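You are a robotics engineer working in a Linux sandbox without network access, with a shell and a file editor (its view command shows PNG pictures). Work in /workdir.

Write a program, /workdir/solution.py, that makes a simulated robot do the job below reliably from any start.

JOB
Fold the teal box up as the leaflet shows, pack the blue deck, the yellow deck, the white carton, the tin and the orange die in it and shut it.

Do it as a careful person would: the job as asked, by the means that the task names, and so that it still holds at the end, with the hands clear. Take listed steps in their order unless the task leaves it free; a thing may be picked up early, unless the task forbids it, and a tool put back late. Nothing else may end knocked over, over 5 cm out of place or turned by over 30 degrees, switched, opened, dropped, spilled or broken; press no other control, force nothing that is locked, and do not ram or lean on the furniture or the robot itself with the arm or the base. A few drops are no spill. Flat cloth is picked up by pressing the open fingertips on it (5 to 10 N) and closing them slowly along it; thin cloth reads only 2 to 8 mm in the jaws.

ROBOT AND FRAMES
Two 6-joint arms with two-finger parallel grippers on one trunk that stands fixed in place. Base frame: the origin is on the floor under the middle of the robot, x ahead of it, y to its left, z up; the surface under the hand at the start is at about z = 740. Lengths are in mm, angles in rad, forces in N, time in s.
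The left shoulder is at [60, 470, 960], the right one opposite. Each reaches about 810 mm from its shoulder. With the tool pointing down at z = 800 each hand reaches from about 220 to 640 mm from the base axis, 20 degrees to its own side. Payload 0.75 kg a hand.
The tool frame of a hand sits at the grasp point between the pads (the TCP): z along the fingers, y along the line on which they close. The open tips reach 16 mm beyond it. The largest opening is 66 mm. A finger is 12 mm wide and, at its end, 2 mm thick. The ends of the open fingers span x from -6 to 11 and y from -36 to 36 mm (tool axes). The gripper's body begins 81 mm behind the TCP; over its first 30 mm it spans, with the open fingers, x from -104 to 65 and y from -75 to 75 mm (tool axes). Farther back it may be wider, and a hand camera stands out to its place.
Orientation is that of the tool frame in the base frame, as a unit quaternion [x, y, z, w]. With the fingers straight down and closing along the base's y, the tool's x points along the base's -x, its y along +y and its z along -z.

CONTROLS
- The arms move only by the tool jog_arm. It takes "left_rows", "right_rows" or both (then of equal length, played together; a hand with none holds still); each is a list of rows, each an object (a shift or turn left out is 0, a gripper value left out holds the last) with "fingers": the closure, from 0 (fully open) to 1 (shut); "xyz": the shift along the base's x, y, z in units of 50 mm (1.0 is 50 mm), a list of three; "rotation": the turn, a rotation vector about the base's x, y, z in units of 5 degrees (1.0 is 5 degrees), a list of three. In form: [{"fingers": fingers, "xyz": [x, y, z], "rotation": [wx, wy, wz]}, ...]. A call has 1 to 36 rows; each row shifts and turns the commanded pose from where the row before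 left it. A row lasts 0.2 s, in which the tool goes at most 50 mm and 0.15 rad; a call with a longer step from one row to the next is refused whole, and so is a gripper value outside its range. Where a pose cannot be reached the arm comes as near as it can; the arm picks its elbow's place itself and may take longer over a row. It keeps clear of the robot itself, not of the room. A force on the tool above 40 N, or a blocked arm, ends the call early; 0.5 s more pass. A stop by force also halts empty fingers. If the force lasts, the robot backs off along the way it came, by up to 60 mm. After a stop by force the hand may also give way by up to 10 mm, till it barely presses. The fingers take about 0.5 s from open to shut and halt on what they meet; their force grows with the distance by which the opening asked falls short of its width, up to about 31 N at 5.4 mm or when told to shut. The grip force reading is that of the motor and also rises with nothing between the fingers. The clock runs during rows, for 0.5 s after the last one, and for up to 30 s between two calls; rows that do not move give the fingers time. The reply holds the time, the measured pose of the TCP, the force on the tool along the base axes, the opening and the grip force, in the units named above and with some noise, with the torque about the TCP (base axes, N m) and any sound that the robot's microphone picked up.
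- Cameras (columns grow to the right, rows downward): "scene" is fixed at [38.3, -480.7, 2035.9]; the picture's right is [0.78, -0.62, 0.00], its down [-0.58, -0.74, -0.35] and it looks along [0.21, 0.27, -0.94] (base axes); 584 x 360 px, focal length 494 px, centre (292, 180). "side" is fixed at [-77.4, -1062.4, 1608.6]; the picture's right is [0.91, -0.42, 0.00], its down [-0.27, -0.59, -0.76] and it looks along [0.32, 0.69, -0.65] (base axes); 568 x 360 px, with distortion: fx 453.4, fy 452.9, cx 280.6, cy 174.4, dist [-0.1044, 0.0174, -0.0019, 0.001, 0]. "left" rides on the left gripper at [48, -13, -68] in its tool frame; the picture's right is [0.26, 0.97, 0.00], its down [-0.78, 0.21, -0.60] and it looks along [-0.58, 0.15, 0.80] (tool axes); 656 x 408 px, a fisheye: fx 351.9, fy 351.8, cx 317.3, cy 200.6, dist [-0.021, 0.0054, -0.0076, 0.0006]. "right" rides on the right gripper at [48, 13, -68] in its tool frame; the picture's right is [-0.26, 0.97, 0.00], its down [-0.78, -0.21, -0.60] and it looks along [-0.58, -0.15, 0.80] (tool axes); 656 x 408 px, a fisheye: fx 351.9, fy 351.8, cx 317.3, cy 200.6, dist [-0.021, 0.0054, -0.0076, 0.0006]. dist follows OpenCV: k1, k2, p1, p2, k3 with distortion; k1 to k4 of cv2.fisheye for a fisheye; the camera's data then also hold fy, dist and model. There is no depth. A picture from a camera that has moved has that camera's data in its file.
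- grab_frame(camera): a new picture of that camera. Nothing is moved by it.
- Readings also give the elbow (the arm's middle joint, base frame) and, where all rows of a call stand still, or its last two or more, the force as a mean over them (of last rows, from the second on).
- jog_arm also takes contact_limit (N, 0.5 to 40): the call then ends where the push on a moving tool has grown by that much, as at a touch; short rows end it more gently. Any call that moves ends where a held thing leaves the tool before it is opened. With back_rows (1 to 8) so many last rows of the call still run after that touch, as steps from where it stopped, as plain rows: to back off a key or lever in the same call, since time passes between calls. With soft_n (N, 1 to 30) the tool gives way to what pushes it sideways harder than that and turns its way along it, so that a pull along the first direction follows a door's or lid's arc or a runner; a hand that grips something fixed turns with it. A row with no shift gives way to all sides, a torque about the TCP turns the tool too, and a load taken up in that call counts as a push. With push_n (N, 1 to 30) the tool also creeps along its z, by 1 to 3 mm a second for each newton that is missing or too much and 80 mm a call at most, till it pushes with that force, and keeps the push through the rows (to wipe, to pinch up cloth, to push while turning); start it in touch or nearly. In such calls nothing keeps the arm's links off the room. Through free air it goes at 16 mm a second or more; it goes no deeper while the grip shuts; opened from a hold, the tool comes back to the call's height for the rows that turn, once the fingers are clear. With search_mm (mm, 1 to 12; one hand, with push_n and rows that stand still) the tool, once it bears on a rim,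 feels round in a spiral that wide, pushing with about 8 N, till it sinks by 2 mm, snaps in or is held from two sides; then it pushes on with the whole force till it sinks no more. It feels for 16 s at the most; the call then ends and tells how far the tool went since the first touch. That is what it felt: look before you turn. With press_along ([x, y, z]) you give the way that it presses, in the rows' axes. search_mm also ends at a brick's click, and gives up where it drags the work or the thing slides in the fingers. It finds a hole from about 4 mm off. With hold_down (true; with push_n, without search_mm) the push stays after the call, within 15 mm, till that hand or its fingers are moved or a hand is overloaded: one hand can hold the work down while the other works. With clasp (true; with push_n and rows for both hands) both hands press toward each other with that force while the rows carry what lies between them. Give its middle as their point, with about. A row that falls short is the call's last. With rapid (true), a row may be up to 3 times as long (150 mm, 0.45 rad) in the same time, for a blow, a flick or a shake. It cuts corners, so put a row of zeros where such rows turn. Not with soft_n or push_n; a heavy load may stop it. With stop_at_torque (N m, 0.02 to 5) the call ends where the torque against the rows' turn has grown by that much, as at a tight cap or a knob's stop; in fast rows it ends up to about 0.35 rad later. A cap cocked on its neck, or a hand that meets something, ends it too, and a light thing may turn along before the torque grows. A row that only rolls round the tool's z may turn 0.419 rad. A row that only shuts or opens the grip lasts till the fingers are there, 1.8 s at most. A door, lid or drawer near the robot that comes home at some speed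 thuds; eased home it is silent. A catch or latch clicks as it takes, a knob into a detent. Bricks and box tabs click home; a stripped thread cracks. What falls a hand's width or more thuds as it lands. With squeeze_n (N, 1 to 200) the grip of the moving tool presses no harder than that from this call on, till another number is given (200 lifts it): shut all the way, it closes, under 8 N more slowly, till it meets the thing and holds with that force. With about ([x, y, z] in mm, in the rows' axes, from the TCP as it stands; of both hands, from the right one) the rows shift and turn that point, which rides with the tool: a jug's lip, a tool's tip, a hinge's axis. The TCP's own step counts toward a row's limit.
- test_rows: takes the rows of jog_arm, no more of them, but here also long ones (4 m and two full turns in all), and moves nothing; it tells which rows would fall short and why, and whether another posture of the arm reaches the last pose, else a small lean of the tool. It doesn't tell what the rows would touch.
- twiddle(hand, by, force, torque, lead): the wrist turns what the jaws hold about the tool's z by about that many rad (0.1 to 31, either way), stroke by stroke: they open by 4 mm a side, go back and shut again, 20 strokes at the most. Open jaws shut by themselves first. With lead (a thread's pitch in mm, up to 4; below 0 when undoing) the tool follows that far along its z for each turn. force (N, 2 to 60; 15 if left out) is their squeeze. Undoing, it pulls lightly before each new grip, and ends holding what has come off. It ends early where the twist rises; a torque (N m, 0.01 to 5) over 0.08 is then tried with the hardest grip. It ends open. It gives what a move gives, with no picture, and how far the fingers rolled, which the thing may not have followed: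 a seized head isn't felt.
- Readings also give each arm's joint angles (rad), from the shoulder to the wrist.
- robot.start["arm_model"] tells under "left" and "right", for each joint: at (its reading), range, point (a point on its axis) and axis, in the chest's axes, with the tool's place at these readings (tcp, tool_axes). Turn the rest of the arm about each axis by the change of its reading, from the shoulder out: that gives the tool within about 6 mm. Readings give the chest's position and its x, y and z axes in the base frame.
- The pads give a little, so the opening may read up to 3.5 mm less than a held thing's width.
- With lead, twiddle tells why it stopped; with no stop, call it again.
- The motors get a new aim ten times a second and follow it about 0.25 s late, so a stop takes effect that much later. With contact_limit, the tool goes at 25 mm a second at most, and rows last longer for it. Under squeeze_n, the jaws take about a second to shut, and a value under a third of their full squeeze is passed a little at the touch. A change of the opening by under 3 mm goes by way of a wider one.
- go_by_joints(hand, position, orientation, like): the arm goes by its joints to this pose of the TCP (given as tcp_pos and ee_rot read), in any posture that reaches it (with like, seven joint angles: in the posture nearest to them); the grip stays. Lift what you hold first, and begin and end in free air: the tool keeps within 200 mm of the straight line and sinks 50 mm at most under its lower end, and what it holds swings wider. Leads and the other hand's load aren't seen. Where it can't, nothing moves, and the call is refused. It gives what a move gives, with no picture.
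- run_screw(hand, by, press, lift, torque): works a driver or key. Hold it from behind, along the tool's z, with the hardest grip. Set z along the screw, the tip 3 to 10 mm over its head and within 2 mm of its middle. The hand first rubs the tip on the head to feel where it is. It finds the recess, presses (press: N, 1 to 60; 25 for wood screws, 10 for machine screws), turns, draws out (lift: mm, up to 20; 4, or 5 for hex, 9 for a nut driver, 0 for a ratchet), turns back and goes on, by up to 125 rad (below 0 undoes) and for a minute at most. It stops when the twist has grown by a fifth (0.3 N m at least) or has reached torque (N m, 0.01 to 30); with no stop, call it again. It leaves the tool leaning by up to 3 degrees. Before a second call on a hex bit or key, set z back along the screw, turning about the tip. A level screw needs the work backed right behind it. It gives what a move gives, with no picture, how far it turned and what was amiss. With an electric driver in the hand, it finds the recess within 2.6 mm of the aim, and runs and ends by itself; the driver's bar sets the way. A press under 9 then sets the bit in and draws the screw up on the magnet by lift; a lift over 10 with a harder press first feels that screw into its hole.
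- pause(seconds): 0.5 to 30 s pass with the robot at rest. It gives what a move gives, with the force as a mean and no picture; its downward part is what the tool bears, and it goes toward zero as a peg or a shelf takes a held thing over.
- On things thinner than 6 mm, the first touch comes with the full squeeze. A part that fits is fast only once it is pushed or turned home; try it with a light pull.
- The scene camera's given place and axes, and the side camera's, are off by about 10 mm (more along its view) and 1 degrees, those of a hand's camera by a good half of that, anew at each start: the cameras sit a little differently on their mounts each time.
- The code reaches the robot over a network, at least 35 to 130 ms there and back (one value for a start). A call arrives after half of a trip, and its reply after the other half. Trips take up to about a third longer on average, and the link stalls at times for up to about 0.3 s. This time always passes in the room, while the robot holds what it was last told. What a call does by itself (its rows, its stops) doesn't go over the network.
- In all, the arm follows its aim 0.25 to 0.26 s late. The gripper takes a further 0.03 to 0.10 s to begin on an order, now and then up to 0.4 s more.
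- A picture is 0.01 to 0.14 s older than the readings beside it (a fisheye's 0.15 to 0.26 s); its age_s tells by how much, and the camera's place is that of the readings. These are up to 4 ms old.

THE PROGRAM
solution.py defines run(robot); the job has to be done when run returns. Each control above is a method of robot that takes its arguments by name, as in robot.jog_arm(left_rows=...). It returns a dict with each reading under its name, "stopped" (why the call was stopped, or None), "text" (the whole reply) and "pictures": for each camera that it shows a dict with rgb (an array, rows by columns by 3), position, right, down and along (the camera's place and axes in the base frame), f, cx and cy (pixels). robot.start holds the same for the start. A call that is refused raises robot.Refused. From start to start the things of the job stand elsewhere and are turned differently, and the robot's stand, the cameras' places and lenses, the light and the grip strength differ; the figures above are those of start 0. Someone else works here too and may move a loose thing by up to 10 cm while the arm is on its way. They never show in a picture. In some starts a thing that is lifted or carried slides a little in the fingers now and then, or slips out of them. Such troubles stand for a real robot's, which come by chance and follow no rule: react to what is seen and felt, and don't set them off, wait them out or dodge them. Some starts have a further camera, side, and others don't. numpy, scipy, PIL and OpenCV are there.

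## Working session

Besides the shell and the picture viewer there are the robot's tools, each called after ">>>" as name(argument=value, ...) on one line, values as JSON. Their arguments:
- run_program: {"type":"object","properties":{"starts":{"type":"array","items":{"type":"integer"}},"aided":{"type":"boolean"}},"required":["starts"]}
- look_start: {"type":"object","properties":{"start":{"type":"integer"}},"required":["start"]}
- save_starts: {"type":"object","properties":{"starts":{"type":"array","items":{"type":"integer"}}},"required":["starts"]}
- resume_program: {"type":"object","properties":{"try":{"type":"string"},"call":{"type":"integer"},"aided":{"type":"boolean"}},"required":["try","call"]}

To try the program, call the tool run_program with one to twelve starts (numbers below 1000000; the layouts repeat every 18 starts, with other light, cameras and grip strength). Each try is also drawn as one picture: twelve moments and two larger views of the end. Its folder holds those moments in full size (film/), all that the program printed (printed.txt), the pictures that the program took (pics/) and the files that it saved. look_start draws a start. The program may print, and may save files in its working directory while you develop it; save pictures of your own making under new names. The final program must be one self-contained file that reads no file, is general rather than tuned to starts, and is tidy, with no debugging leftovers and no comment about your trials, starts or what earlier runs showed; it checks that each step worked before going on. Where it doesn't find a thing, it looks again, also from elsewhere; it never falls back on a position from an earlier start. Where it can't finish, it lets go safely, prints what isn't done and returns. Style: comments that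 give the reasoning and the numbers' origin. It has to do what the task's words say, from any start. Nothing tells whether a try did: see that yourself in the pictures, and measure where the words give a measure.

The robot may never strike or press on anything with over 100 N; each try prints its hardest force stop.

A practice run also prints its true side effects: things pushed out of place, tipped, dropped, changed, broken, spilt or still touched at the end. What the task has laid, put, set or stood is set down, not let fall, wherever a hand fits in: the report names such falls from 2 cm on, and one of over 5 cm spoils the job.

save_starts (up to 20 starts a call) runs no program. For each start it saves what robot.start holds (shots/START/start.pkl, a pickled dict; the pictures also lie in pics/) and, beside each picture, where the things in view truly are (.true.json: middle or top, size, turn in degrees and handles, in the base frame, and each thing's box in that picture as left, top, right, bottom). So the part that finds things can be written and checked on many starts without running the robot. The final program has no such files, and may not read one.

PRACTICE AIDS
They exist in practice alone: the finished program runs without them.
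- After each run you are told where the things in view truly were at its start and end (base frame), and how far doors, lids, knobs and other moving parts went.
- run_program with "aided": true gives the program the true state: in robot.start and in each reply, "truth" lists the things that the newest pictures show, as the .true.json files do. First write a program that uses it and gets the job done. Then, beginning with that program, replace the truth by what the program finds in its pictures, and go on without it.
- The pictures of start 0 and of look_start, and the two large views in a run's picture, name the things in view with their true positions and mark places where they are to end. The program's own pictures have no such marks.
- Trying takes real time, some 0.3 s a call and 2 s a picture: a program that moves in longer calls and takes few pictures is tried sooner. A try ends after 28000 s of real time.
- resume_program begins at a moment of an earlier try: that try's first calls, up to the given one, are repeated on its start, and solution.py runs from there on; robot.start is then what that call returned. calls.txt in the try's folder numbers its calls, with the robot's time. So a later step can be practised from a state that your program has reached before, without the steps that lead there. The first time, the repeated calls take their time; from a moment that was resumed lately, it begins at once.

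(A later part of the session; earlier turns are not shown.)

```bash
cd /workdir; cat src/f_watch.py src/g_fold.py dev/devtools.py
```

```text
# ---------------------------------------------------------------- keeping track

class Thing:
    """One of the things to pack. It is gripped across its size[0]."""

    def __init__(self, name, size, period, slot, slide, colour):
        self.name, self.size, self.period, self.slot, self.slide = name, vec(*size), period, slot, slide
        self.colour = colour
        self.foot, self.yaw = None, 0.0

    @property
    def round(self):
        return self.period < 90

    def yaws(self):
        return self.yaw + np.arange(0, 360, self.period)

    def corners(self, foot, yaw):
        if not self.round:
            return block(foot[:2], self.size, yaw, foot[2])
        return np.array([foot + vec(cosd(a) / 2, sind(a) / 2, z) * self.size for a in range(0, 360, 15) for z in (0, 1)])


def things():
    return [Thing("blue deck", (53, 73, 19), 180, (36, -36), 14, lambda s: (s.blue > 0.22) & (s.blue - 0.45 * s.green > 0.13) & (s.green > 0.1)),
            Thing("yellow deck", (53, 73, 19), 180, (-36, -36), 14, lambda s: (s.blue < -0.5) & (s.green > -0.27)),
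            Thing("white carton", (42, 56, 26), 180, (47, 31), 6, lambda s: (np.abs(s.green - 0.03) < 0.17) & (np.abs(s.blue - 0.06) < 0.2)),
            Thing("tin", (47, 47, 24), 30, (-45, 29), 8, lambda s: (s.green > 0.15) & (s.blue < -0.2)),
            Thing("orange die", (25, 25, 25), 90, (2, 26), 6, lambda s: (s.green < -0.35) & (s.blue < -0.33))]


SIDE = {"left": 1, "right": -1}
# Fingertips (from the blank's middle), the fingers' direction and their closing line.
STANCES = {"left": [((0, 170, 170), (0, -0.45, -1), (1, 0, 0)), ((-60, 130, 150), (0.4, -0.5, -1), (0, 1, 0)),
                    ((30, 150, 200), (0.4, -0.7, -1), (0.5, 1, 0)), ((-70, 120, 130), (0.15, -0.75, -1), (0, 1, 0))],
           "right": [((0, -60, 150), (-0.5, 0, -1), (0, 1, 0)), ((-40, 0, 130), (0, -0.4, -1), (-1, 0.3, 0)),
                     ((60, -20, 130), (0.1, -0.3, -1), (-1, 0, 0)), ((0, -120, 150), (0, 0.1, -1), (-1, 0, 0)),
                     ((-60, -170, 130), (0, 0.7, -1), (0, 1, 0))]}


class Watch:
    """What the robot knows about the box and the table, and its ways of finding it out."""

    def __init__(self, rig):
        self.rig, self.left, self.right = rig, rig.arms["left"], rig.arms["right"]
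        self.box, self.doubt = Box(400, -170, 0), dict.fromkeys(CREASES, 0.3)
        self.things = things()
        self.sight = self.board = self.board_edge = self.table_edge = None

    def go(self, hand, poses, within=None):
        """Travels over the walls, and with the right hand also over the raised lid."""
        high = hand == "right" and self.box.angle["back"] > 10
        self.rig.travel(hand, poses, 230 if high else 80, within)

    def park(self, hand):
        self.go(hand, [Pose((300, 580 * SIDE[hand], 980), tool(-EZ, EY), OPEN)])

    def spread(self, shift, yaw, height=2.5, lean=0.5):
        return np.r_[shift, shift, yaw, height, lean, lean, [self.doubt[name] for name in CREASES]]

    def calibrate(self):
        """Both hands look at the flat blank from several sides."""
        self.park("right")
        self.park("left")
        for _ in range(3):
            scene = Sight(self.rig.look("scene"))
            self.box = self.box.moved(*search_box(scene, self.box, range(-180, 180, 4))[0])
            sightings, worst = [], np.inf
            for hand, arm in self.rig.arms.items():
                for at, along, across in STANCES[hand]:
                    p = vec(self.box.x, self.box.y, TABLE) + at
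                    poses = [Pose(p + s * (arm.shoulder - p), tool(along, across), OPEN) for s in np.arange(0, 0.4, 0.04)]
                    for pose in [pose for pose in poses if arm.reaches([pose], 0.08)][:1]:
                        self.go(hand, [pose])
                        new = all(s.arm is not arm for s in sightings)
                        fit = BoxFit(Sight(self.rig.look(hand)), self.box, self.spread(*((25, 5, 12, 3) if new else (10, 3, 8, 2)))).solve()
                        if fit.good:
                            sightings.append(Sighting(arm, fit))
                            place, worst = calibrate_joints([self.left, self.right], sightings, self.box.place)
                            self.box = self.box.moved(*place)
                self.park(hand)
            dbg('cal', len(sightings), '%.1f' % worst)
            if worst < 12 and all(sum(s.arm is arm for s in sightings) > 2 for arm in self.rig.arms.values()):
                return self.map_table()
        raise Failed("the blank can't be seen well")

    def map_table(self):
        """Sets the scene camera right by the blank, and finds the board and the table's edge."""
        view = self.rig.look("scene")
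        fit = BoxFit(Sight(view), self.box, self.spread(20, 2, 0.1, 0.01)).solve()
        if fit.good:
            seen = fit.box(fit.x)
            self.rig.scene_shift = np.r_[0, 0, np.radians(self.box.yaw - seen.yaw), self.box.at(*seen.local(view.pos)) - view.pos]
            view.move(self.rig.scene_shift)
        sight = self.sight = Sight(view)
        self.table_edge = table_edge(sight)
        self.board = find_board(sight)
        self.board_edge = self.board[:, 1].min()
        for thing in self.things:
            thing.foot = np.r_[self.board.mean(0), TABLE + BOARD]
            self.locate(thing, 170)
        dbg('scene %.2f' % fit.share, 'board %.0f' % self.board_edge, 'edge', self.table_edge)

    def expect(self, bent):
        """Notes what a step should have done to the creases: name -> (angle, doubt)."""
        self.box = self.box.bent({name: angle for name, (angle, _) in bent.items()})
        self.doubt.update({name: doubt for name, (_, doubt) in bent.items()})

    def see(self, hand, moved=(4, 1.5), hints=()):
        """Measures the box from where the hand is, given by how much it may have shifted and
        turned. Tells whether the picture showed it, with all creases that were in doubt."""
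        self.sight = Sight(self.rig.look(hand))
        fit = self.fit = BoxFit(self.sight, self.box, self.spread(*moved)).solve(hints)
        if not fit.good or fit.doubt[6:].max() > 9:
            return False
        self.box = fit.box(fit.x)
        self.doubt = {name: min(self.doubt[name], max(doubt, 2.5), 5) for name, doubt in zip(CREASES, fit.doubt[6:])}
        return True

    def viewpoints(self, hand, target, distance):
        """Poses that put the target just beyond the fingertips in the hand's picture."""
        arm = self.rig.arms[hand]
        for swing, lean in ((0, 20), (0, 35), (50, 25), (-50, 25), (0, 50), (50, 45), (-50, 45)):
            away = unit((target - arm.shoulder) * [1, 1, 0])
            ray = sind(lean) * away - cosd(lean) * EZ
            R = tool(ray, turn(EZ, 90 + swing) @ away) @ turn(EY, 17)
            pose = Pose(target - distance * ray - R @ arm.camera_at, R, OPEN)
            if arm.reaches([pose], 0.08):
                yield pose

    def survey(self, hand, target=(0, 0, 20), moved=(20, 8)):
        """Measures the box from high up; failing that, from elsewhere, and with the scene camera's help."""
        hints = []
        for k in range(5):
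            around = self.box.moved(*hints[0]) if hints else self.box
            poses = list(self.viewpoints(hand, around.at(*target), 330))
            if poses:
                self.go(hand, [poses[k % len(poses)]])
            if self.see(hand, moved, hints):
                return
            moved = 40, 15
            hints = [search_box(Sight(self.rig.look("scene")), self.box, self.box.yaw + np.arange(-48, 49, 4))[0]]
        raise Failed("the box can't be seen well")

    def approach(self, hand, hover, target=(0, 0, 20)):
        """Goes to the pose hover() over the work and measures the box from there: what the hand
        sees itself is free of its arm's errors. Starts again where the box had been moved."""
        for _ in range(3):
            self.go(hand, [hover()])
            before = self.box
            if not self.see(hand, (6, 2.5)):
                self.survey(hand, target)
                self.go(hand, [hover()])
            if self.box.off(before) < 20:
                return

    def ground(self, place):
        """The height of what a thing at this place stands on."""
        if np.all(np.abs(self.box.local([*place[:2], 0])[:2]) < (SIDE_X, END_Y)):
            return TABLE + CARD
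        return TABLE + BOARD * (cv2.pointPolygonTest(self.board, tuple(place[:2]), True) > -3)

    def locate(self, thing, reach):
        """Looks for a thing in the last picture, so far round its last place."""
        place, share = search_thing(self.sight, thing, thing.foot, reach, self.table_edge)
        foot = np.r_[place[:2], self.ground(place)]
        if foot[2] != thing.foot[2]:
            place, share = search_thing(self.sight, thing, foot, 20, self.table_edge)
        self.share = share
        if share > 0.5:
            thing.foot, thing.yaw = np.r_[place[:2], foot[2]], place[2]
        return share > 0.5

    def hunt(self, thing):
        """Looks for a thing from high up: at its last place, in the box, and round the board."""
        middle = self.board.mean(0)
        for place in (thing.foot[:2], self.box.place[:2], *(self.board + middle) / 2, *(1.4 * self.board - 0.4 * middle)):
            for pose in list(self.viewpoints("left", np.r_[place, TABLE], 330))[:1]:
                self.go("left", [pose])
                self.sight = Sight(self.rig.look("left"))
                if self.locate(thing, 400):
                    return
        self.park("left")
        self.sight = Sight(self.rig.look("scene"))
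        if not self.locate(thing, 500):
            raise Failed(f"the {thing.name} can't be found")


# ---------------------------------------------------------------- folding

class Section:
    """An upright plane across a crease: u runs outward from it, z up from the table."""

    def __init__(self, box, x, y, outward, camera, lean=0.0):
        self.origin, self.out, self.lean = box.at(x, y), box.R @ unit([*outward, 0]), lean
        self.side = np.sign(np.cross(self.out, -EZ) @ box.R @ [*camera, 0])

    def at(self, u, z):
        return self.origin + u * self.out + z * EZ

    def local(self, p):
        return vec((p - self.origin) @ self.out, p[2] - TABLE)

    def pose(self, u, z, tilt, opening, finger=0, ask=None, push=0, step=5.0, inward=0):
        """The outer fingertip (finger = 1), the inner one (-1) or their middle (0) at (u, z).
        A positive tilt leans the hand inward, which raises the outer finger."""
        across = cosd(tilt) * self.out + sind(tilt) * EZ
        R = tool(sind(tilt) * self.out - cosd(tilt) * EZ, self.side * across)
        p = self.at(u, z) - finger * across * opening / 2 - R[:, 2] * TIP_HALF * abs(sind(self.lean))
        return Pose(p, R @ turn(EY, -self.lean),
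                    opening if ask is None else ask, -push * EZ - inward * self.out, step)

    def holding(self, angle, r, opening=0.0, lift=0.0, step=5.0):
        """The fingers along a panel that stands at this angle, their tips r from the crease."""
        return self.pose(r * cosd(angle), CARD / 2 + r * sind(angle) + lift, angle - 90, opening, step=step)

    def tip(self, arm, finger):
        return self.local(arm.p + finger * self.side * arm.R[:, 1] * arm.opening / 2)

    def tilt(self, arm):
        return np.degrees(np.arcsin(self.side * arm.R[2, 1]))


class Slipped(Exception):
    """A stroke was cut short."""


class Lever:
    """One hand folding a panel: the inner fingertip pins the blank a little inside the crease,
    and the outer finger works on the panel. All forces stay between the two fingers."""

    def __init__(self, rig, hand, cut, width):
        self.rig, self.hand, self.arm, self.cut, self.width = rig, hand, rig.arms[hand], cut, width
        self.pin = self.behind = self.last = None
        self.level = -2.0

    def pose(self, tilt, span, squeeze=0.0, push=15, step=1.5):
        # Tilted, the finger stands on the far corner of its 2 mm end.
        return self.cut.pose(self.pin - 2 * (1 - cosd(tilt)), CARD + 2 * sind(max(tilt, 0)), tilt, span, -1,
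                             ask=span - squeeze, push=push, step=step)

    def move(self, poses, rest=0, **options):
        if self.rig.move(self.hand, poses, begin=self.last, rest=rest, **options):
            raise Slipped
        self.last = poses[-1]

    def span(self, tilt, angle):
        return self.behind * cosd(tilt) + self.width * cosd(angle - tilt)

    def seat(self, margin):
        cut, arm = self.cut, self.arm
        edge, wide = self.width + margin, min(self.width + 26, OPEN)
        self.rig.travel(self.hand, [cut.pose(edge + 1, z, -4.5, wide, 1, step=s) for z, s in ((60, 30), (6, 12))], within=1.5)
        self.move([cut.pose(edge + 1, 0, -4.5, wide, 1, push=20, step=2)], squeeze_n=4.5)
        for tilt in np.arange(-3.4, 0.5, 0.6):
            both = cut.pose(edge, 0, tilt, wide, 1, push=20, step=0.5)
            self.move([cut.pose(edge, 0, -4.5, arm.opening, 1, push=20), cut.pose(edge, 0, -4.5, wide, 1, push=20, step=2),
                       both, both, cut.pose(edge, 0, tilt, wide - 8, 1, ask=wide - 11, push=20, step=0.8)], rest=2)
            dbg('.')
            if arm.opening > wide - 8.5 and arm.grip > 3 or 'MOCK' in globals():
                self.pin, self.level = edge - arm.opening - 4, tilt + 0.3
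                self.move([self.pose(tilt, arm.opening, 7, push=20), self.pose(tilt + 2.5, arm.opening, 7, push=20, step=0.3)], squeeze_n=8)
                self.behind = arm.opening - self.width
                dbg('b%.0f'%self.behind)
                if arm.grip > 2:
                    return
                break
        raise Slipped

    def meet(self, rest):
        """Takes a raised edge: the outer finger shoves the blank along by a little, which
        makes the distance from the edge to the pin exact."""
        cut = self.cut
        reach = self.width * cosd(rest) + CARD / 2 * sind(rest)
        self.behind = min(25.0, OPEN - 2 - reach)
        wide, z = reach + self.behind, np.interp(rest, (6, 15), (1.5, 3))
        self.pin = -self.behind - 1
        self.rig.travel(self.hand, [cut.pose(reach + 7, h, -3, wide, 1, step=s) for h, s in ((75, 30), (z + 2, 12))], within=2)
        self.move([cut.pose(reach - 1, z, -3, wide, 1, step=2), self.pose(-1, wide),
                   self.pose(-1, wide, 7, push=21)], rest=2, squeeze_n=5)
        dbg('meet%.0f'%(self.arm.opening - wide))
        self.behind += self.arm.opening - wide

    def rock(self, rest, tilts, squeeze):
        """Rocks the hand over with the panel's edge squeezed: the edge sticks to the finger.
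        Returns the panel's angle, or None where the edge got away."""
        depth = self.width * sind(rest - self.level) - self.behind * sind(self.level)
        poses = []
        for t in tilts:
            angle = t + np.degrees(np.arcsin(min((self.behind * sind(t) + depth) / self.width, 0.85)))
            self.pin -= 1.5 if t == 2 else 0.3
            poses.append(self.pose(t, self.span(t, angle), 7, push=21 + t / 8, step=2))
        self.move(poses, squeeze_n=squeeze)
        dbg('r%.0f:%.0f/%.0f'%(angle,self.arm.opening - self.span(t, angle),self.arm.grip))
        return angle if self.arm.grip > 1.5 else None

    def bite(self, tilt, rest):
        """Lets the panel spring back, and takes its edge again, farther up the finger."""
        level = self.level + rest / 8
        self.move([self.pose(tilt, self.arm.opening, 3, push=9, step=3), self.pose(tilt, OPEN, push=9, step=2),
                   self.pose(level, OPEN, step=4), self.pose(level, OPEN),
                   self.pose(level, self.span(level, rest), 7, push=21)], rest=2, squeeze_n=5)
        self.behind += self.arm.opening - self.span(level, rest)

    def release(self, tilt):
        self.move([self.pose(tilt, s) for s in np.linspace(self.arm.opening, 60, 5)[1:]] + [self.pose(5, OPEN, step=5)])

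    def prise(self, rest, margin):
        """Gives a panel that lies (nearly) flat a lasting bend, in small strokes."""
        tilt = None
        if rest < 4:
            self.seat(margin)
            rest = 0.0
        else:
            self.meet(rest)
        for _ in range(4):
            if tilt:
                self.bite(tilt, rest)
            tilt = 16 if rest < 4 else 24
            angle = self.rock(rest, (2, *range(8, tilt + 1, 4)), 7)
            rest = max(rest, 0.56 * (angle - 12)) if angle else max(rest, 4)
            if rest > 24:
                break
        self.release(tilt)

    def turn_over(self, rest):
        """Takes a panel that stands at 20 degrees or more past the upright."""
        self.meet(rest)
        self.rock(rest, (2, 8, 12, 16), 7)
        # Tilted, the push on the pin closes the fingers by itself, so the motor has to ease off.
        self.rock(rest, range(18, 39, 4), 3.5)
        spans = np.linspace(self.arm.opening, 0.75 * self.behind * cosd(38), 10)[1:]
        self.move([self.pose(38, s, 1, push=22) for s in spans], rest=2, squeeze_n=8)
        self.release(38)


def let_go(rig, hand, up=50.0, opening=OPEN):
    arm = rig.arms[hand]
    p, R = arm.p, arm.R
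    rig.move(hand, [Pose(p + 2 * EZ, R, step=4), Pose(p + 4 * EZ, R, opening, step=0.7), Pose(p + up * EZ, R, step=15)])


def first(arm, ways):
    """The first of these (choice, poses) that the arm can follow."""
    ways = list(ways)
    for margin in (0.08, 0.02):
        for choice, poses in ways:
            if arm.reaches(poses, margin):
                return choice
    raise Failed(f"the {arm.name} hand can't reach its work")


class Grip:
    """A hand's pinch on a standing wall, by which it carries the box or holds it down. It keeps
    to the box as its own hand has seen it."""

    def __init__(self, rig, hand, box, x, y, camera, lean):
        self.rig, self.hand, self.box = rig, hand, box
        self.x, self.y, self.camera, self.lean, self.wall = x, y, camera, lean, 89.0

    def cut(self, box=None):
        if abs(self.x) == SIDE_X:
            return Section(box or self.box, self.x, self.y, (self.x, 0), (0, self.camera), self.lean)
        return Section(box or self.box, self.x, self.y, (0, self.y), (self.camera, 0), self.lean)

    def pose(self, up=0.0, opening=0.0, push=0.0, step=8.0, box=None):
        return self.cut(box).pose(13 * cosd(self.wall), 14 + up, self.wall - 90, opening, push=push, step=step)

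    @property
    def holds(self):
        dbg('g%.1f' % self.rig.arms[self.hand].opening)
        return self.rig.arms[self.hand].opening > 0.7 or 'MOCK' in globals()

    def hold(self, up=0.0, push=0.0, step=8.0):
        self.rig.move(self.hand, [self.pose(up, push=push, step=step)])

    def take(self):
        self.rig.travel(self.hand, [self.pose(60, 46, step=30), self.pose(0, 46, step=12)], within=2.5)
        self.rig.move(self.hand, [self.pose()], rest=3, squeeze_n=200)

    def carry(self, *place):
        start, self.box = self.box, self.box.moved(*place)
        self.rig.move(self.hand, [self.pose(4, box=start.toward(self.box, s)) for s in (0, 0.33, 0.67, 1)] + [self.pose()])


import pickle, os, time
np.set_printoptions(suppress=True, linewidth=200, precision=1)
TN={'front wall':'front','wall top':'top','inner wall':'inner','back wall':'back','lid':'lid','lid flap':'flap','left side':'side1','right side':'side-1','left front ear':'front ear1','right front ear':'front ear-1','left back ear':'back ear1','right back ear':'back ear-1','left lid wing':'wing1','right lid wing':'wing-1'}
SH={'front':'F','top':'T','inner':'I','back':'B','lid':'L','flap':'P','side1':'s+','side-1':'s-','front ear1':'fe+','front ear-1':'fe-','back ear1':'be+','back ear-1':'be-','wing1':'w+','wing-1':'w-'}
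_I=lambda v:','.join('%d'%round(x) for x in v)
_out=[]
def dbg(*a): _out.append(' '.join(str(x) for x in a)+' ')
def say(*a): _out.append(' '.join(str(x) for x in a)+'\n')
def _flush(): open('trace.txt','w').write(''.join(_out))
class Spy:
    """counts calls, keeps the truth"""
    def __init__(s,robot,n=0):
        s._r=robot; s.n=n; s.start=robot.start; s.truth={}; s.Refused=robot.Refused; s.log=[]; s.views=[]; s.fresh=set(); s.take(robot.start); s.t=0; s.said={}
    def take(s,r):
        if 'truth' in r and r.get('pictures'):
            s.fresh=set()
            for t in r['truth']: s.truth[t['name']]=t; s.fresh.add(t['name'])
    def __getattr__(s,name):
        def f(**k):
            s.n+=1; r=getattr(s._r,name)(**k); s.take(r); s.t=r.get('time',s.t)
            extra=[l for l in r['text'].split('\n') if not l.startswith(('left_','right_','chest','time','taken','stops so','left joints','right joints','truth'))]
            extra=[l[:120] for l in extra if l and not l.startswith(('stopped','stops so'))]
            if extra or r['stopped']: say('  !!',s.n,re.sub(r'stopped in |the | hand|; the commanded.*','',r['stopped'] or '')[:70],*extra)
            s.log.append((s.n,name,k,{a:b for a,b in r.items() if a!='pictures'}))
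            return r
        return f
def true_angles(spy):
    return {TN[n[9:]]:t["now"] for n,t in spy.truth.items() if n[9:] in TN and n in spy.fresh}
def save(job,name):
    r=job.rig.robot; keep=job.sight,getattr(job,'fit',None); job.rig.robot=job.sight=job.fit=None
    cols=[t.colour for t in job.things]
    for t in job.things: t.colour=None
    pickle.dump((r.n,r.truth,job),open(f'ck_{name}.pkl','wb')); job.rig.robot=r; job.sight,job.fit=keep
    for t,c in zip(job.things,cols): t.colour=c
    say('==',name,r.n,'t=%d'%r.t); _flush()
def resume(robot,path):
    n,truth,job=pickle.load(open('/workdir/runs/'+path,'rb'))
    spy=job.rig.robot=Spy(robot,n); spy.truth={**truth,**spy.truth}
    old=job.things; job.things=things()
    for t,u in zip(job.things,old): t.foot,t.yaw=u.foot,u.yaw
    for a in job.rig.arms.values(): a.read(robot.start)
    return job
import sys,types
_m=types.ModuleType('sol'); sys.modules['sol']=_m
for _n,_c in list(globals().items()):
    if isinstance(_c,type) and _c.__module__==__name__: _c.__module__='sol'; setattr(_m,_n,_c)
_look=Rig.look
def _look2(rig,name):
    v=_look(rig,name); spy=rig.robot; d={k:x for k,x in v.__dict__.items() if k!='rgb'}
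    spy.views.append(dict(n=spy.n,view=pickle.loads(pickle.dumps(d)),truth={n:spy.truth[n] for n in spy.fresh})); return v
Rig.look=_look2
_solve=BoxFit.solve
def _solve2(fit,hints=()):
    _solve(fit,hints)
    if _spy: _spy[0].views[-1].update(guess=fit.guess,spread=fit.spread,hints=hints,x=fit.x)
    return fit
BoxFit.solve=_solve2; _spy=[]
def _line(job,h):
    spy=job.rig.robot; a=job.rig.arms[h]
    return f'[{spy.n}{h[0]} '+_I(job.box.local(a.p))+' o%.0f'%a.opening
def _truth_words(job):
    spy=job.rig.robot; A={k:v for k,v in true_angles(spy).items() if abs(v-spy.said.get(k,0))>=3}; spy.said.update(A); t=spy.truth.get('teal box')
    return [*((_I([*t['centre'][:2],wrap(t['yaw']-180)]),*(['t%d'%t['tilt']] if t['tilt']>1 else [])) if 'teal box' in spy.fresh else ()),*['%s=%d'%(SH[k],round(v)) for k,v in A.items()]]
NOTES=True
def _note(job,h):
    if 'MOCK' in globals(): return
    if NOTES and job.rig.robot.truth: job.rig.look(h)
    say(_line(job,h),'F'+_I(job.rig.arms[h].force@job.box.R),'|',*(_truth_words(job) if NOTES else ()),']')
_see=Watch.see
def _see2(job,h,*a,**k):
    before=job.box; ok=_see(job,h,*a,**k); spy=job.rig.robot; f=job.fit; b=f.box(f.x)
    if 'teal box' in spy.fresh:
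        t=spy.truth['teal box']; e=b.place-[*t['centre'][:2],wrap(t['yaw']-180)]
        w=['e'+_I(e),*['%s%+d'%(SH[c],round(b.angle[c]-v)) for c,v in true_angles(spy).items() if abs(b.angle[c]-v)>5],'|',*_truth_words(job)]
    else: w=[_I(b.place),*['%s=%d'%(SH[c],round(v)) for c,v in b.angle.items() if abs(v-spy.said.get(c,0))>=4]]; spy.said.update({c:v for c,v in b.angle.items() if abs(v-spy.said.get(c,0))>=4})
    say(_line(job,h),'SEE' if ok else 'BLIND','%.2f/%d'%(f.share,f.found),'dz%.0f'%f.x[3],*w,']'); return ok
_locate=Watch.locate
def _locate2(job,thing,reach):
    ok=_locate(job,thing,reach); spy=job.rig.robot; t=spy.truth.get(thing.name) if thing.name in spy.fresh else None
    dbg('<%s %.2f'%(thing.name.split()[0][:4],job.share),_I([*job.box.local(thing.foot)[:2],wrap(thing.yaw-job.box.yaw,thing.period)]) if reach!=170 else '',*(['e'+_I([*(thing.foot[:2]-t['centre'][:2]),0 if thing.round else wrap(thing.yaw-t['yaw'],thing.period)])+(' tilt%d'%t['tilt'] if t['tilt']>2 else '')] if t else []),'>'); return ok
Watch.locate=_locate2
Watch.see=_see2; Watch.note=_note
def begin(robot):
    spy=Spy(robot); _spy[:]=[spy]; return Job(Rig(spy))
def steps(job,*names):
    r=job.rig.robot; _spy[:]=[r]
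    try:
        for n in names:
            if callable(n): n(job); continue
            getattr(job,n)(); save(job,n)
    except Failed as e:
        if 'MOCK' in globals(): raise
        say('FAILED',e); print('FAILED',n,e)
    finally:
        _flush(); pickle.dump((r.log,r.views),open('log.pkl','wb'))
```

```bash
cd /workdir; cat runs/065_start2/trace.txt | cut -c1-330
```

```text
cal 9 2.1 <blue 0.93  e2,-1,0 > <yell 0.92  e3,-2,0 > <whit 0.92  e3,-2,-1 > <tin 0.85  e1,-2,0 > <oran 0.91  e2,-2,-5 > scene 1.00 board 4 edge 182 == calibrate 24 t=55
[26r -5,-37,65 o66 SEE 0.93/1059 dz-0 e3,-1,0 | 419,-180,-3 ]
[33r -46,-58,249 o66 SEE 1.00/848 dz1 e4,-2,0 | 374,-211,-3 ]
[35r 113,-11,69 o66 SEE 1.00/578 dz-1 e2,-2,0 | 374,-211,-3 ]
. . . . . b21 r25:-8/0 r41:-9/0 r41:-8/0 r41:-9/0 [57r 107,-13,76 o66 SEE 1.00/552 dz-1 e3,-1,0 | 364,-213,-3 ]
. . . b15 r24:-1/5 r41:-1/4 r52:-1/5 r58:-0/7 [77r 114,-11,75 o66 SEE 1.00/505 dz-1 e3,-2,1 | 357,-211,-5 s+=26 ]
meet-2 r60:1/7 r96:-8/0 [85r 107,-8,74 o66 SEE 1.00/542 dz-0 e3,-1,0 | 350,-212,-5 s+=72 ]
g1.8 [93r -42,-46,248 o66 SEE 1.00/854 dz1 e3,-2,0 | 395,-215,0 s+=82 ]
[95r -113,-10,69 o66 SEE 0.99/700 dz1 e4,-1,0 | 395,-215,0 ]
. b15 r26:-1/5 r44:-0/7 r55:0/6 r62:1/6 [112r -113,-11,79 o65 SEE 1.00/639 dz1 e3,-1,0 | 405,-211,0 s-=26 ]
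meet-2 r58:0/6 r96:-9/0 [120r -104,-12,81 o64 SEE 1.00/708 dz1 e4,0,0 | 410,-209,0 s-=73 ]
g1.7 [128r -42,-47,249 o66 SEE 1.00/882 dz0 e4,-3,0 | 380,-213,0 s-=80 ]
== side_walls 128 t=364
[138r 82,54,24 o2 F-1,0,2 | 401,-236,11 t2 fe+=127 ]
[141r -27,3,251 o66 SEE 1.00/843 dz2 e2,-3,0 | 400,-232,11 fe+=73 ]
[149r 79,-51,24 o2 F-4,-1,0 | 418,-210,-3 be+=126 ]
[152r -30,-89,250 o66 SEE 0.99/824 dz0 e2,-2,0 | 418,-210,-3 be+=70 ]
[159r -74,-49,22 o2 F-2,-2,8 | 409,-203,3 be-=134 ]
[162r -64,-79,248 o66 SEE 0.98/1037 dz0 e4,-1,0 | 406,-202,2 be-=78 ]
[169r -74,50,21 o2 F1,2,0 | 410,-213,0 s-=83 fe-=139 ]
[172r -67,-19,247 o66 SEE 0.99/1126 dz0 e3,-1,0 | 408,-208,1 fe-=81 ]
== ears 172 t=520
g1.8 g1.8 [179l -52,150,111 o66 SEE 0.97/993 dz-2 e1,-2,-1 s--7 | 390,-208,0 s-=89 ]
[187l -52,87,83 o66 F-3,8,1 | 387,-214,-1 s-=78 I=7 T=8 F=55 fe+=78 ]
[191l -55,90,81 o41 SEE 0.84/1859 dz-1 e0,-4,0 s--6 | 389,-123,-2 s-=89 I=4 fe-=88 T=4 F=69 fe+=83 ]
[193l -53,38,60 o33 F-3,8,5 | 389,-122,-2 I=12 fe-=108 T=66 F=92 fe+=103 ]
[195l -57,126,125 o66 SEE 0.94/2137 dz-1 e3,-4,0 s--6 I+7 T-5 | 389,-122,-2 I=1 fe-=86 T=34 F=50 ]
[200l -51,68,38 o56 F-1,1,5 | 389,-121,-2 I=11 fe-=90 T=63 F=90 fe+=98 ]
  !! 201 row 20 (left): held thing left tool
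[204l -51,72,2 o29 F-3,4,1 | 390,-120,-2 I=56 T=97 fe+=90 ]
[208l -48,81,5 o8 F2,1,-8 | 392,-121,-2 t2 I=109 T=71 ]
[210l -48,71,114 o66 SEE 0.95/1254 dz-0 e2,-2,0 I-12 T+13 | 391,-121,-2 ]
[215l -31,77,45 o0 F-1,1,22 | 391,-120,-2 I=65 T=58 F=50 ]
[222l 9,74,46 o0 F1,-3,22 | 391,-120,-2 I=69 fe-=85 F=41 s+=89 fe+=85 ]
[226l -56,77,45 o0 F-3,2,22 | 392,-120,-2 ]
[230r -34,-85,256 o66 SEE 0.76/858 dz-3 e4,-1,0 I+28 T+24 F+50 | 392,-120,-2 ]
== front_wall 230 t=643
[239r -80,-43,24 o2 F4,2,-1 | 393,-122,-2 fe-=94 F=34 be-=154 ]
[242r -64,-86,251 o66 SEE 0.92/1229 dz-6 e7,1,0 I+28 T+21 F+58 | 393,-124,-2 fe-=90 T=62 be-=91 ]
[248r 78,-42,21 o4 F-10,-7,7 | 396,-123,-1 F=30 fe+=90 be+=149 ]
[251r -16,-81,242 o66 SEE 0.84/833 dz-5 e5,-3,0 I+28 T+21 F+60 | 397,-124,-1 ]
== back_ears 252 t=720
g2.8 g2.4 [262r -36,-299,114 o66 BLIND 0.38/374 dz1 e4,51,-1 s-+12 I+57 fe-+24 T+39 F+81 fe++16 | 397,-158,-2 s-=77 I=39 fe-=65 T=44 F=9 fe+=73 ]
[264r -32,-53,248 o66 BLIND 0.53/519 dz2 e8,2,-1 s-+12 I+57 fe-+24 T+39 F+81 s++9 fe++16 | 398,-158,-2 s+=82 ]
[267r -90,-139,223 o66 BLIND 0.56/825 dz1 e3,-3,0 s-+11 I+57 fe-+24 T+38 F+81 s++9 fe++16 | 398,-157,-2 ]
[270r -66,-97,241 o66 BLIND 0.56/462 dz-0 e-4,-33,0 s-+11 I+56 fe-+24 T+38 F+82 s++10 fe++16 | 398,-157,-2 ]
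[273r -56,-81,234 o66 SEE 0.69/794 dz2 e5,-4,0 s-+12 I+56 fe-+24 T+38 F+82 s++9 fe++16 | 398,-157,-2 ]
[276r -35,-306,115 o66 SEE 0.76/748 dz-2 e-1,1,1 s-+12 I+56 fe-+24 T+38 F+82 fe++16 | 398,-157,-2 ]
[284r -35,-8,184 o66 F-2,-1,-1 | 396,-153,-2 I=43 T=51 F=0 ]
[287r -47,-189,301 o66 SEE 0.75/835 dz1 e-3,-4,1 s-+11 I+52 fe-+24 T+33 F+90 be-+5 s++9 fe++16 | 396,-154,-2 ]
[289r -37,-307,111 o66 SEE 0.75/728 dz-1 e-2,0,1 s-+11 I+52 fe-+24 T+33 F+90 fe++16 | 397,-154,-2 ]
[297r -36,-9,186 o66 F-2,-2,-1 | 396,-154,-1 ]
[300r -49,-187,301 o66 SEE 0.78/882 dz1 e-3,-3,0 s-+11 I+52 fe-+24 T+34 F+90 be-+5 s++9 fe++16 | 396,-155,-1 ]
[302r -39,-307,113 o66 SEE 0.74/727 dz-1 e-2,0,1 s-+11 I+51 fe-+24 T+35 F+90 fe++16 | 396,-155,-1 ]
[311r -34,-7,183 o66 F-1,-3,-1 | 396,-152,-1 I=46 T=47 ]
[314r -50,-187,298 o66 SEE 0.79/907 dz1 e-4,-4,1 s-+10 I+48 fe-+24 T+37 F+90 be-+5 s++9 fe++16 | 396,-152,-1 ]
FAILED the back wall would not come up
```

```bash
cd /workdir; for d in runs/065_*; do echo $d; ls -l --time-style=full-iso $d/pics | sed -n '2p;$p' | cut -c25-; ls -l --time-style=full-iso $d/ck_calibrate.pkl $d/log.pkl | cut -c25-; done; sed -n '/== ears/,$p' runs/065_start0/trace.txt | cut -c1-250
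```

```text
runs/065_start0
    271 1970-01-01 00:00:00.000000000 +0000 000_left.json
 351618 1970-01-01 00:00:00.000000000 +0000 301_right.png
   10055 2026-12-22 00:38:47.662551670 +0000 runs/065_start0/ck_calibrate.pkl
 1602597 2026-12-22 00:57:09.964331945 +0000 runs/065_start0/log.pkl
runs/065_start2
    271 1970-01-01 00:00:00.000000000 +0000 000_left.json
 335302 1970-01-01 00:00:00.000000000 +0000 363_right.png
   11011 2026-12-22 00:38:42.941387649 +0000 runs/065_start2/ck_calibrate.pkl
 1950405 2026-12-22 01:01:07.840337589 +0000 runs/065_start2/log.pkl
runs/065_start7
    270 1970-01-01 00:00:00.000000000 +0000 000_left.json
 345770 1970-01-01 00:00:00.000000000 +0000 463_left.png
   11216 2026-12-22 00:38:44.272266132 +0000 runs/065_start7/ck_calibrate.pkl
 2557569 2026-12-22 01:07:26.760346581 +0000 runs/065_start7/log.pkl
runs/065_start9
    271 1970-01-01 00:00:00.000000000 +0000 000_left.json
 325819 1970-01-01 00:00:00.000000000 +0000 215_right.png
   11484 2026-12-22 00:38:42.802357359 +0000 runs/065_start9/ck_calibrate.pkl
 1068674 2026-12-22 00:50:22.168322268 +0000 runs/065_start9/log.pkl
== ears 132 t=432
g1.9 g1.9 [138l -58,152,112 o66 SEE 0.97/933 dz-1 e3,-7,-1 | 392,-209,1 s-=88 ]
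[146l -54,82,86 o66 F-4,8,1 | 387,-216,0 F=60 T=8 I=7 s-=78 fe+=79 ]
[150l -51,86,81 o40 SEE 0.89/2493 dz0 e3,-8,-1 | 387,-121,0 F=72 T=5 fe-=88 s-=89 fe+=83 ]
[152l -50,36,60 o32 F-4,8,5 | 387,-121,0 F=92 T=64 I=12 fe-=108 fe+=103 ]
[154l -55,126,124 o66 SEE 0.88/1875 dz1 e2,-8,-1 T-8 I+9 | 388,-121,0 F=51 T=32 I=1 fe-=86 fe+=80 ]
[159l -51,69,34 o56 F-2,3,5 | 388,-120,0 F=91 T=65 I=11 fe-=90 fe+=99 ]
  !! 160 row 20 (left): held thing left tool
[163l -51,73,1 o29 F-1,7,-2 | 388,-120,0 T=97 I=56 fe+=90 ]
[167l -49,81,5 o9 F0,2,-8 | 389,-122,-1 t3 T=70 I=110 s-=92 ]
[169l -49,75,117 o66 BLIND 0.59/770 dz2 e4,-6,-1 T+29 I+38 fe++8 | 389,-121,0 F=52 T=54 I=58 fe-=86 s-=89 fe+=82 ]
[171l -69,110,237 o66 SEE 0.75/668 dz-1 e8,-7,-1 T+29 I+38 | 389,-121,0 ]
[176r -22,-57,248 o66 SEE 0.81/1150 dz1 e2,-8,-1 F-5 T+25 I+38 fe-+8 | 387,-116,1 fe-=81 s-=82 ]
g2.1 g2.1 [182l -59,152,112 o66 SEE 0.63/767 dz0 e3,-9,-1 T+25 I+38 | 393,-210,1 fe-=86 s-=88 ]
[190l -54,82,86 o66 F-2,4,0 | 387,-213,1 T=50 I=55 fe-=81 s-=78 ]
[194l -55,78,80 o40 BLIND 0.52/869 dz-1 e5,1,-2 F+16 T-37 I-55 fe++6 | 387,-119,0 fe-=86 s-=89 ]
[196l -54,36,55 o32 F-2,3,2 | 387,-119,0 ]
[198l -61,127,124 o65 SEE 0.75/1428 dz2 e4,-5,-1 T-28 I-60 | 387,-119,0 F=45 ]
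[203l -53,70,28 o56 F-2,3,1 | 387,-118,0 F=52 ]
[205l -53,69,5 o38 F-4,6,12 | 388,-119,-1 F=80 T=19 I=95 fe+=104 ]
[209l -54,71,6 o37 F2,-9,-3 | 388,-118,-1 T=12 I=104 fe+=88 ]
[211l -52,85,99 o66 SEE 0.88/1579 dz-1 e10,-13,-1 F-22 T+41 I+37 fe++8 | 385,-114,1 F=51 T=28 I=59 fe+=80 ]
[216r -25,-56,243 o66 SEE 0.80/983 dz0 e3,-8,-1 F-21 T+41 I+36 fe-+9 s-+5 | 385,-119,1 fe-=81 s-=82 ]
g2.1 g2.1 [221l -58,167,112 o66 SEE 0.64/718 dz1 e5,-21,-1 F-18 T+41 I+36 fe++9 | 392,-209,1 fe-=86 s-=88 ]
[229l -55,81,84 o66 F-3,4,-1 | 391,-218,-1 T=39 fe-=81 s-=78 be-=69 ]
[233l -56,77,78 o40 BLIND 0.52/870 dz-1 e6,1,-1 F+15 T-25 I-58 fe++6 be-+8 | 384,-118,-1 fe-=86 s-=89 ]
[235l -56,34,53 o32 F-1,4,1 | 385,-117,-1 ]
[237l -60,125,121 o66 SEE 0.75/1452 dz1 e4,-7,0 T-12 I-62 be-+8 | 385,-117,-1 F=46 ]
[242l -48,61,56 o56 F1,3,6 | 387,-119,-1 F=79 T=33 I=56 fe-=96 fe+=87 ]
[244l -50,69,1 o33 F-1,2,6 | 387,-119,-1 F=83 T=21 I=114 fe-=89 ]
[248l -55,73,2 o32 F4,-13,1 | 384,-113,0 ]
[250l -52,87,99 o66 SEE 0.86/1568 dz1 e6,-17,0 F-33 T+51 I+28 fe++9 be-+8 | 384,-113,0 F=52 T=28 I=68 fe-=86 fe+=80 ]
[255r -25,-60,242 o66 SEE 0.78/957 dz2 e2,-9,0 F-32 T+51 I+28 fe-+9 s++5 be-+8 | 382,-116,0 fe-=81 s-=82 ]
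FAILED the front wall would not roll over
```

```bash
cd /workdir; cat runs/065_start9/trace.txt | cut -c1-250;  cat runs/065_start7/trace.txt | cut -c1-400
```

```text
cal 9 1.8 <blue 0.90  e4,2,-1 > <yell 0.91  e5,2,0 > <whit 0.89  e3,2,-1 > <tin 0.86  e2,1,0 > <oran 0.86  e0,0,-6 > scene 0.99 board 60 edge 186 == calibrate 24 t=55
[26r -3,-39,69 o66 SEE 0.93/1101 dz-0 e2,-4,0 | 399,-183,18 ]
[36r -58,-32,256 o66 SEE 1.00/945 dz1 e1,-4,0 | 369,-185,18 ]
[38r 106,13,70 o66 SEE 0.91/702 dz-0 e3,-3,0 | 369,-185,18 ]
. . . . . . b21 r24:-7/0 r39:-9/0 r37:-8/0 r35:-8/0 [61r 106,13,74 o65 SEE 0.99/605 dz-1 e2,-4,0 | 360,-187,18 ]
. . . b17 r25:-0/5 r43:-1/5 r54:0/5 r61:1/5 [81r 109,14,73 o66 SEE 0.98/613 dz-0 e4,-3,0 | 350,-191,17 s+=25 ]
meet-1 r59:1/6 r96:-1/2 [93r 110,21,77 o66 SEE 0.98/625 dz0 e3,-4,0 | 340,-197,17 s+=69 ]
g1.8 [105r -42,-48,256 o66 SEE 1.00/852 dz1 e1,-5,0 | 399,-173,0 s+=81 ]
[107r -115,-12,70 o66 SEE 0.99/715 dz0 e2,-3,0 | 399,-173,0 ]
. . b16 r25:-0/5 r43:-1/7 r54:-0/8 r60:1/4 [123r -115,-9,81 o66 SEE 0.99/651 dz1 e1,-4,0 | 410,-170,0 s-=26 ]
meet-2 r58:1/5 r95:-10/0   !! 129 row 2 (right): force on tool passed its limit at 40 N (readings are fr
slipped [131r -96,-11,89 o66 SEE 0.98/589 dz1 e1,-4,0 | 432,-164,-1 s-=73 ]
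g1.9 [140r -41,-48,257 o66 SEE 1.00/879 dz1 e1,-4,0 | 378,-172,1 s-=82 ]
== side_walls 140 t=395
[150r 78,54,22 o2 F1,4,0 | 399,-201,16 fe+=124 ]
[153r -26,15,257 o66 SEE 0.98/834 dz2 e0,-5,0 | 400,-197,16 fe+=68 ]
[159r 79,-53,22 o2 F-4,0,0 | 411,-182,7 be+=130 ]
[162r -32,-78,255 o66 SEE 0.98/883 dz0 e-1,-5,-1 | 413,-181,7 be+=75 ]
[171r -79,-54,21 o2 F1,0,2 | 382,-169,22 be-=125 ]
[174r -72,-72,259 o66 SEE 0.98/922 dz0 e1,-4,0 | 383,-166,21 be-=70 ]
FAILED the right hand can't reach its work
cal 9 2.3 <blue 0.93  e4,-7,-1 > <yell 0.91  e3,-8,-2 > <whit 0.86  e3,-4,0 > <tin 0.85  e4,-4,0 > <oran 0.91  e3,-4,-2 > scene 1.00 board 50 edge 182 == calibrate 24 t=55
[26r -1,-37,68 o66 SEE 0.93/1039 dz-1 e-2,-9,-1 | 459,-159,7 ]
[33r -64,-44,257 o66 SEE 1.00/921 dz1 e0,-9,-1 | 381,-173,7 ]
[35r 114,-14,71 o66 SEE 1.00/613 dz-0 e-2,-8,0 | 381,-173,7 ]
. . . . . b19 r24:-8/0 r39:-8/0 r38:-1/4 r47:-0/4 [57r 116,-12,77 o65 SEE 1.00/520 dz-1 e-2,-4,-1 | 362,-180,7 s+=18 ]
meet-2 r59:-1/6 [64r 109,-8,72 o66 SEE 0.99/575 dz-0 e-1,-7,0 | 354,-182,6 s+=26 ]
meet-1 r60:2/6 r96:-8/0 [72r 116,-10,74 o66 SEE 1.00/550 dz1 e-2,-7,-1 | 339,-187,6 s+=65 ]
g1.5 [81r -47,-48,257 o66 SEE 1.00/857 dz1 e0,-10,-1 | 402,-172,0 s+=81 ]
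[83r -112,-15,69 o66 SEE 0.99/708 dz0 e-1,-8,0 | 402,-172,0 ]
. . b21 r28:-1/6 r49:-0/4 r62:1/6 [96r -104,-10,78 o66 SEE 1.00/674 dz1 e-2,-8,-1 | 410,-167,0 s-=25 ]
meet-1 r59:1/5 r96:-8/0 [104r -102,-9,75 o64 SEE 1.00/716 dz0 e-1,-8,-1 | 417,-163,0 s-=73 ]
g1.9 [113r -46,-56,258 o66 SEE 1.00/881 dz1 e0,-9,-1 | 384,-165,1 s-=81 ]
== side_walls 113 t=330
[120r 79,53,20 o2 F3,3,1 | 401,-191,11 fe+=128 ]
[123r -27,1,253 o66 SEE 1.00/862 dz1 e-1,-9,-1 | 400,-188,11 fe+=74 ]
[129r 77,-52,22 o2 F-5,-2,0 | 422,-166,-4 be+=125 ]
[132r -34,-96,255 o66 SEE 0.98/978 dz0 e0,-8,-1 | 423,-167,-3 be+=72 ]
[139r -76,-50,23 o2 F0,-1,2 | 410,-152,7 be-=130 ]
[142r -70,-86,258 o66 SEE 0.99/1314 dz1 e0,-9,0 | 408,-151,6 be-=76 ]
[152r -79,51,22 o2 F0,1,0 | 406,-171,1 fe-=135 ]
[155r -70,-16,256 o66 SEE 0.98/1264 dz2 e-2,-9,-1 | 406,-166,1 fe-=78 ]
== ears 155 t=486
g1.9 g1.9 [162l -60,152,110 o66 SEE 0.98/1011 dz-0 e-2,-10,-1 | 397,-155,0 s-=89 ]
[169l -53,84,84 o66 F-4,7,1 | 395,-162,0 s-=78 F=57 T=8 I=6 fe+=79 ]
[173l -55,84,83 o40 SEE 0.82/2024 dz1 e-2,-10,-2 s--7 | 394,-95,0 s-=90 fe-=89 F=74 fe+=84 ]
[175l -51,36,60 o32 F-2,7,4 | 394,-95,-1 fe-=109 F=92 T=68 I=12 fe+=104 ]
[177l -59,125,125 o66 SEE 0.95/2097 dz-0 e0,-11,-1 s--6 T-6 I+7 | 394,-95,-1 fe-=86 F=51 T=35 I=1 ]
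[182l -50,68,37 o57 F-2,4,5 | 395,-94,-1 fe-=90 F=91 T=64 I=10 fe+=99 ]
[184l -49,72,1 o29 F-2,5,7 | 395,-94,-1 T=98 I=56 fe+=90 ]
  !! 186 row 6 (left): held thing left tool
  !! 188  heard: click, click
[190l -47,81,7 o8 F-1,7,-4 | 398,-96,-2 T=81 I=99 ]
[192l -47,74,114 o66 SEE 0.85/687 dz-0 e-3,-10,-1 | 397,-95,-1 ]
[197l -32,78,45 o0 F-3,3,27 | 397,-94,-1 ]
[201r -38,-88,263 o66 SEE 0.88/1059 dz1 e2,-7,-1 | 397,-95,-1 s+=89 ]
== front_wall 201 t=590
[210r -82,-41,21 o2 F6,7,-5 | 398,-96,-1 be-=155 ]
[213r -68,-90,256 o66 SEE 0.98/1281 dz-1 e3,-5,-2 | 398,-97,-1 be-=92 ]
[219r 78,-45,20 o4 F-12,-8,6 | 401,-95,-1 be+=148 ]
[222r -11,-87,253 o66 SEE 0.81/750 dz0 e2,-5,-2 | 401,-96,-1 ]
== back_ears 223 t=668
g8.5 g8.5 [229r -33,-305,111 o66 SEE 0.95/926 dz-3 e-6,-6,0 | 402,-92,1 ]
[238r -34,-11,184 o66 F-3,-4,0 | 399,-87,1 L=17 ]
[241r -55,-198,306 o66 SEE 0.93/1068 dz-1 e4,-7,-1 | 399,-87,1 ]
== raise_lid 241 t=719
[248r 75,-112,156 o2 F3,3,-1 | 400,-88,1 P=-5 L=8 w+=127 ]
[251r -19,-192,305 o66 SEE 0.89/650 dz-1 e5,-6,-1 | 400,-89,1 ]
  !! 254 row 11 (right): held thing left tool
[257r 69,-186,113 o15 F1,1,0 | 399,-91,0 P=-1 L=3 w+=144 ]
[260r -2,-189,314 o66 SEE 0.88/599 dz-2 e4,-5,-1 | 399,-92,0 ]
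  !! 263 row 7 (right): held thing left tool
[266r 72,-186,115 o15 F2,1,1 | 396,-95,-2 w+=135 ]
[269r -1,-191,315 o64 SEE 0.93/604 dz-1 e5,-5,-1 | 396,-94,-2 ]
  !! 272 row 5 (right): held thing left tool
[275r 72,-186,116 o15 F3,0,0 | 393,-96,-3 t2 T=84 I=96 ]
[278r -2,-196,317 o66 SEE 0.91/596 dz-1 e4,-6,-1 | 394,-94,-2 ]
[285r -85,-119,150 o3 F-2,-2,-1 | 399,-89,-5 w-=123 P=-14 L=-22 ]
[288r -91,-204,306 o66 SEE 0.81/1025 dz-0 e2,-8,0 | 403,-88,-2 ]
  !! 292 row 10 (right): held thing left tool
  !! 293 row 1 (right): held thing left tool
  !! 294 row 2 (right): held thing left tool
[296r -62,-204,87 o15 F-2,0,0 | 408,-85,2 w-=155 P=-3 L=14 ]
[299r -100,-199,310 o66 SEE 0.85/1489 dz-1 e4,-8,-2 | 408,-85,2 ]
== wings 299 t=888
[305r 0,-239,107 o2 F-3,-1,1 | 407,-86,1 P=100 L=17 w+=82 ]
[308r -48,-194,309 o66 SEE 0.94/953 dz-1 e5,-7,-2 | 407,-86,1 ]
== flap 308 t=917
[313l -13,59,253 o66 SEE 0.94/1119 dz-4 e3,-5,0 | 349,-57,0 w-=90 P=54 L=13 ]
== set_down 313 t=932
<blue 0.75 155,254,-86 e3,-11,0 > left 26 w52 [321l 39,-13,62 o52 SEE 0.92/793 dz-3 e2,-8,-1 | 349,-57,0 B=15 be+=88 ]
[324l 39,-30,87 o66 SEE 0.94/1005 dz-3 e1,-6,-1 | 350,-58,0 ]
<blue 0.34 36,-37,0 e-4,-36,0 > <blue 0.81 42,-10,4 e2,-9,4 > <blue 0.87 39,-7,-1 e-1,-6,-1 > right 0 w52 [334r 37,-23,57 o52 BLIND 0.56/758 dz-0 e0,-5,0 | 350,-58,0 ]
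[337r 36,-36,92 o66 BLIND 0.57/917 dz0 e0,-5,0 | 350,-58,0 ]
<blue 0.88 35,-36,1 e-1,-6,-1 > <yell 0.86 155,162,88 e0,-10,0 > left 12 w52 [346l -37,-21,61 o52 SEE 0.81/343 dz-2 e0,-4,-1 | 350,-58,0 ]
[349l -32,-30,86 o66 SEE 1.00/788 dz-1 e0,-6,0 | 350,-58,0 ]
<yell 0.84 -33,-35,0 e-1,-5,0 > <whit 0.85 58,159,-85 e2,-9,-1 > left 12 w40 [357l 47,40,71 o40 SEE 0.76/712 dz-3 e1,-7,0 | 350,-58,0 ]
[360l 46,34,87 o66 SEE 0.92/885 dz-3 e1,-5,0 | 350,-58,0 ]
<whit 0.78 48,22,-1 e1,-13,-1 > <tin 0.89 59,257,0 e6,-6,0 > left 0 w45 [367l -46,38,67 o45 SEE 0.97/794 dz-2 e0,-7,0 | 350,-58,0 ]
[370l -42,32,87 o66 SEE 0.92/1203 dz-2 e1,-7,0 | 350,-58,0 ]
<tin 0.85 -42,29,0 e0,-7,0 > <oran 0.83 -30,209,18 e5,-7,3 > left 0 w24 [378l 3,30,72 o24 SEE 0.84/561 dz-3 e1,-7,0 | 350,-58,0 ]
[381l 0,27,86 o66 SEE 0.85/773 dz-3 e1,-6,0 | 350,-58,0 ]
<oran 0.69 2,27,0 e0,-4,1 > == pack 381 t=1068
[386l -31,80,41 o0 F-6,11,25 | 350,-59,0 ]
[392l -30,159,122 o65 SEE 0.95/894 dz3 e0,-11,-1 | 351,-60,0 B=91 L=54 w+=86 ]
[399l -33,50,82 o38 F0,5,4 | 351,-59,1 B=86 P=105 L=76 ]
[402l -31,46,60 o38 F-4,10,3 | 351,-59,1 P=116 L=83 ]
[405l -33,56,41 o42 F1,0,6 | 351,-57,0 P=85 L=94 ]
[409l -14,55,238 o66 SEE 0.89/1441 dz-2 e0,-6,0 w-+6 | 350,-54,0 ]
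== shut 411 t=1145
```

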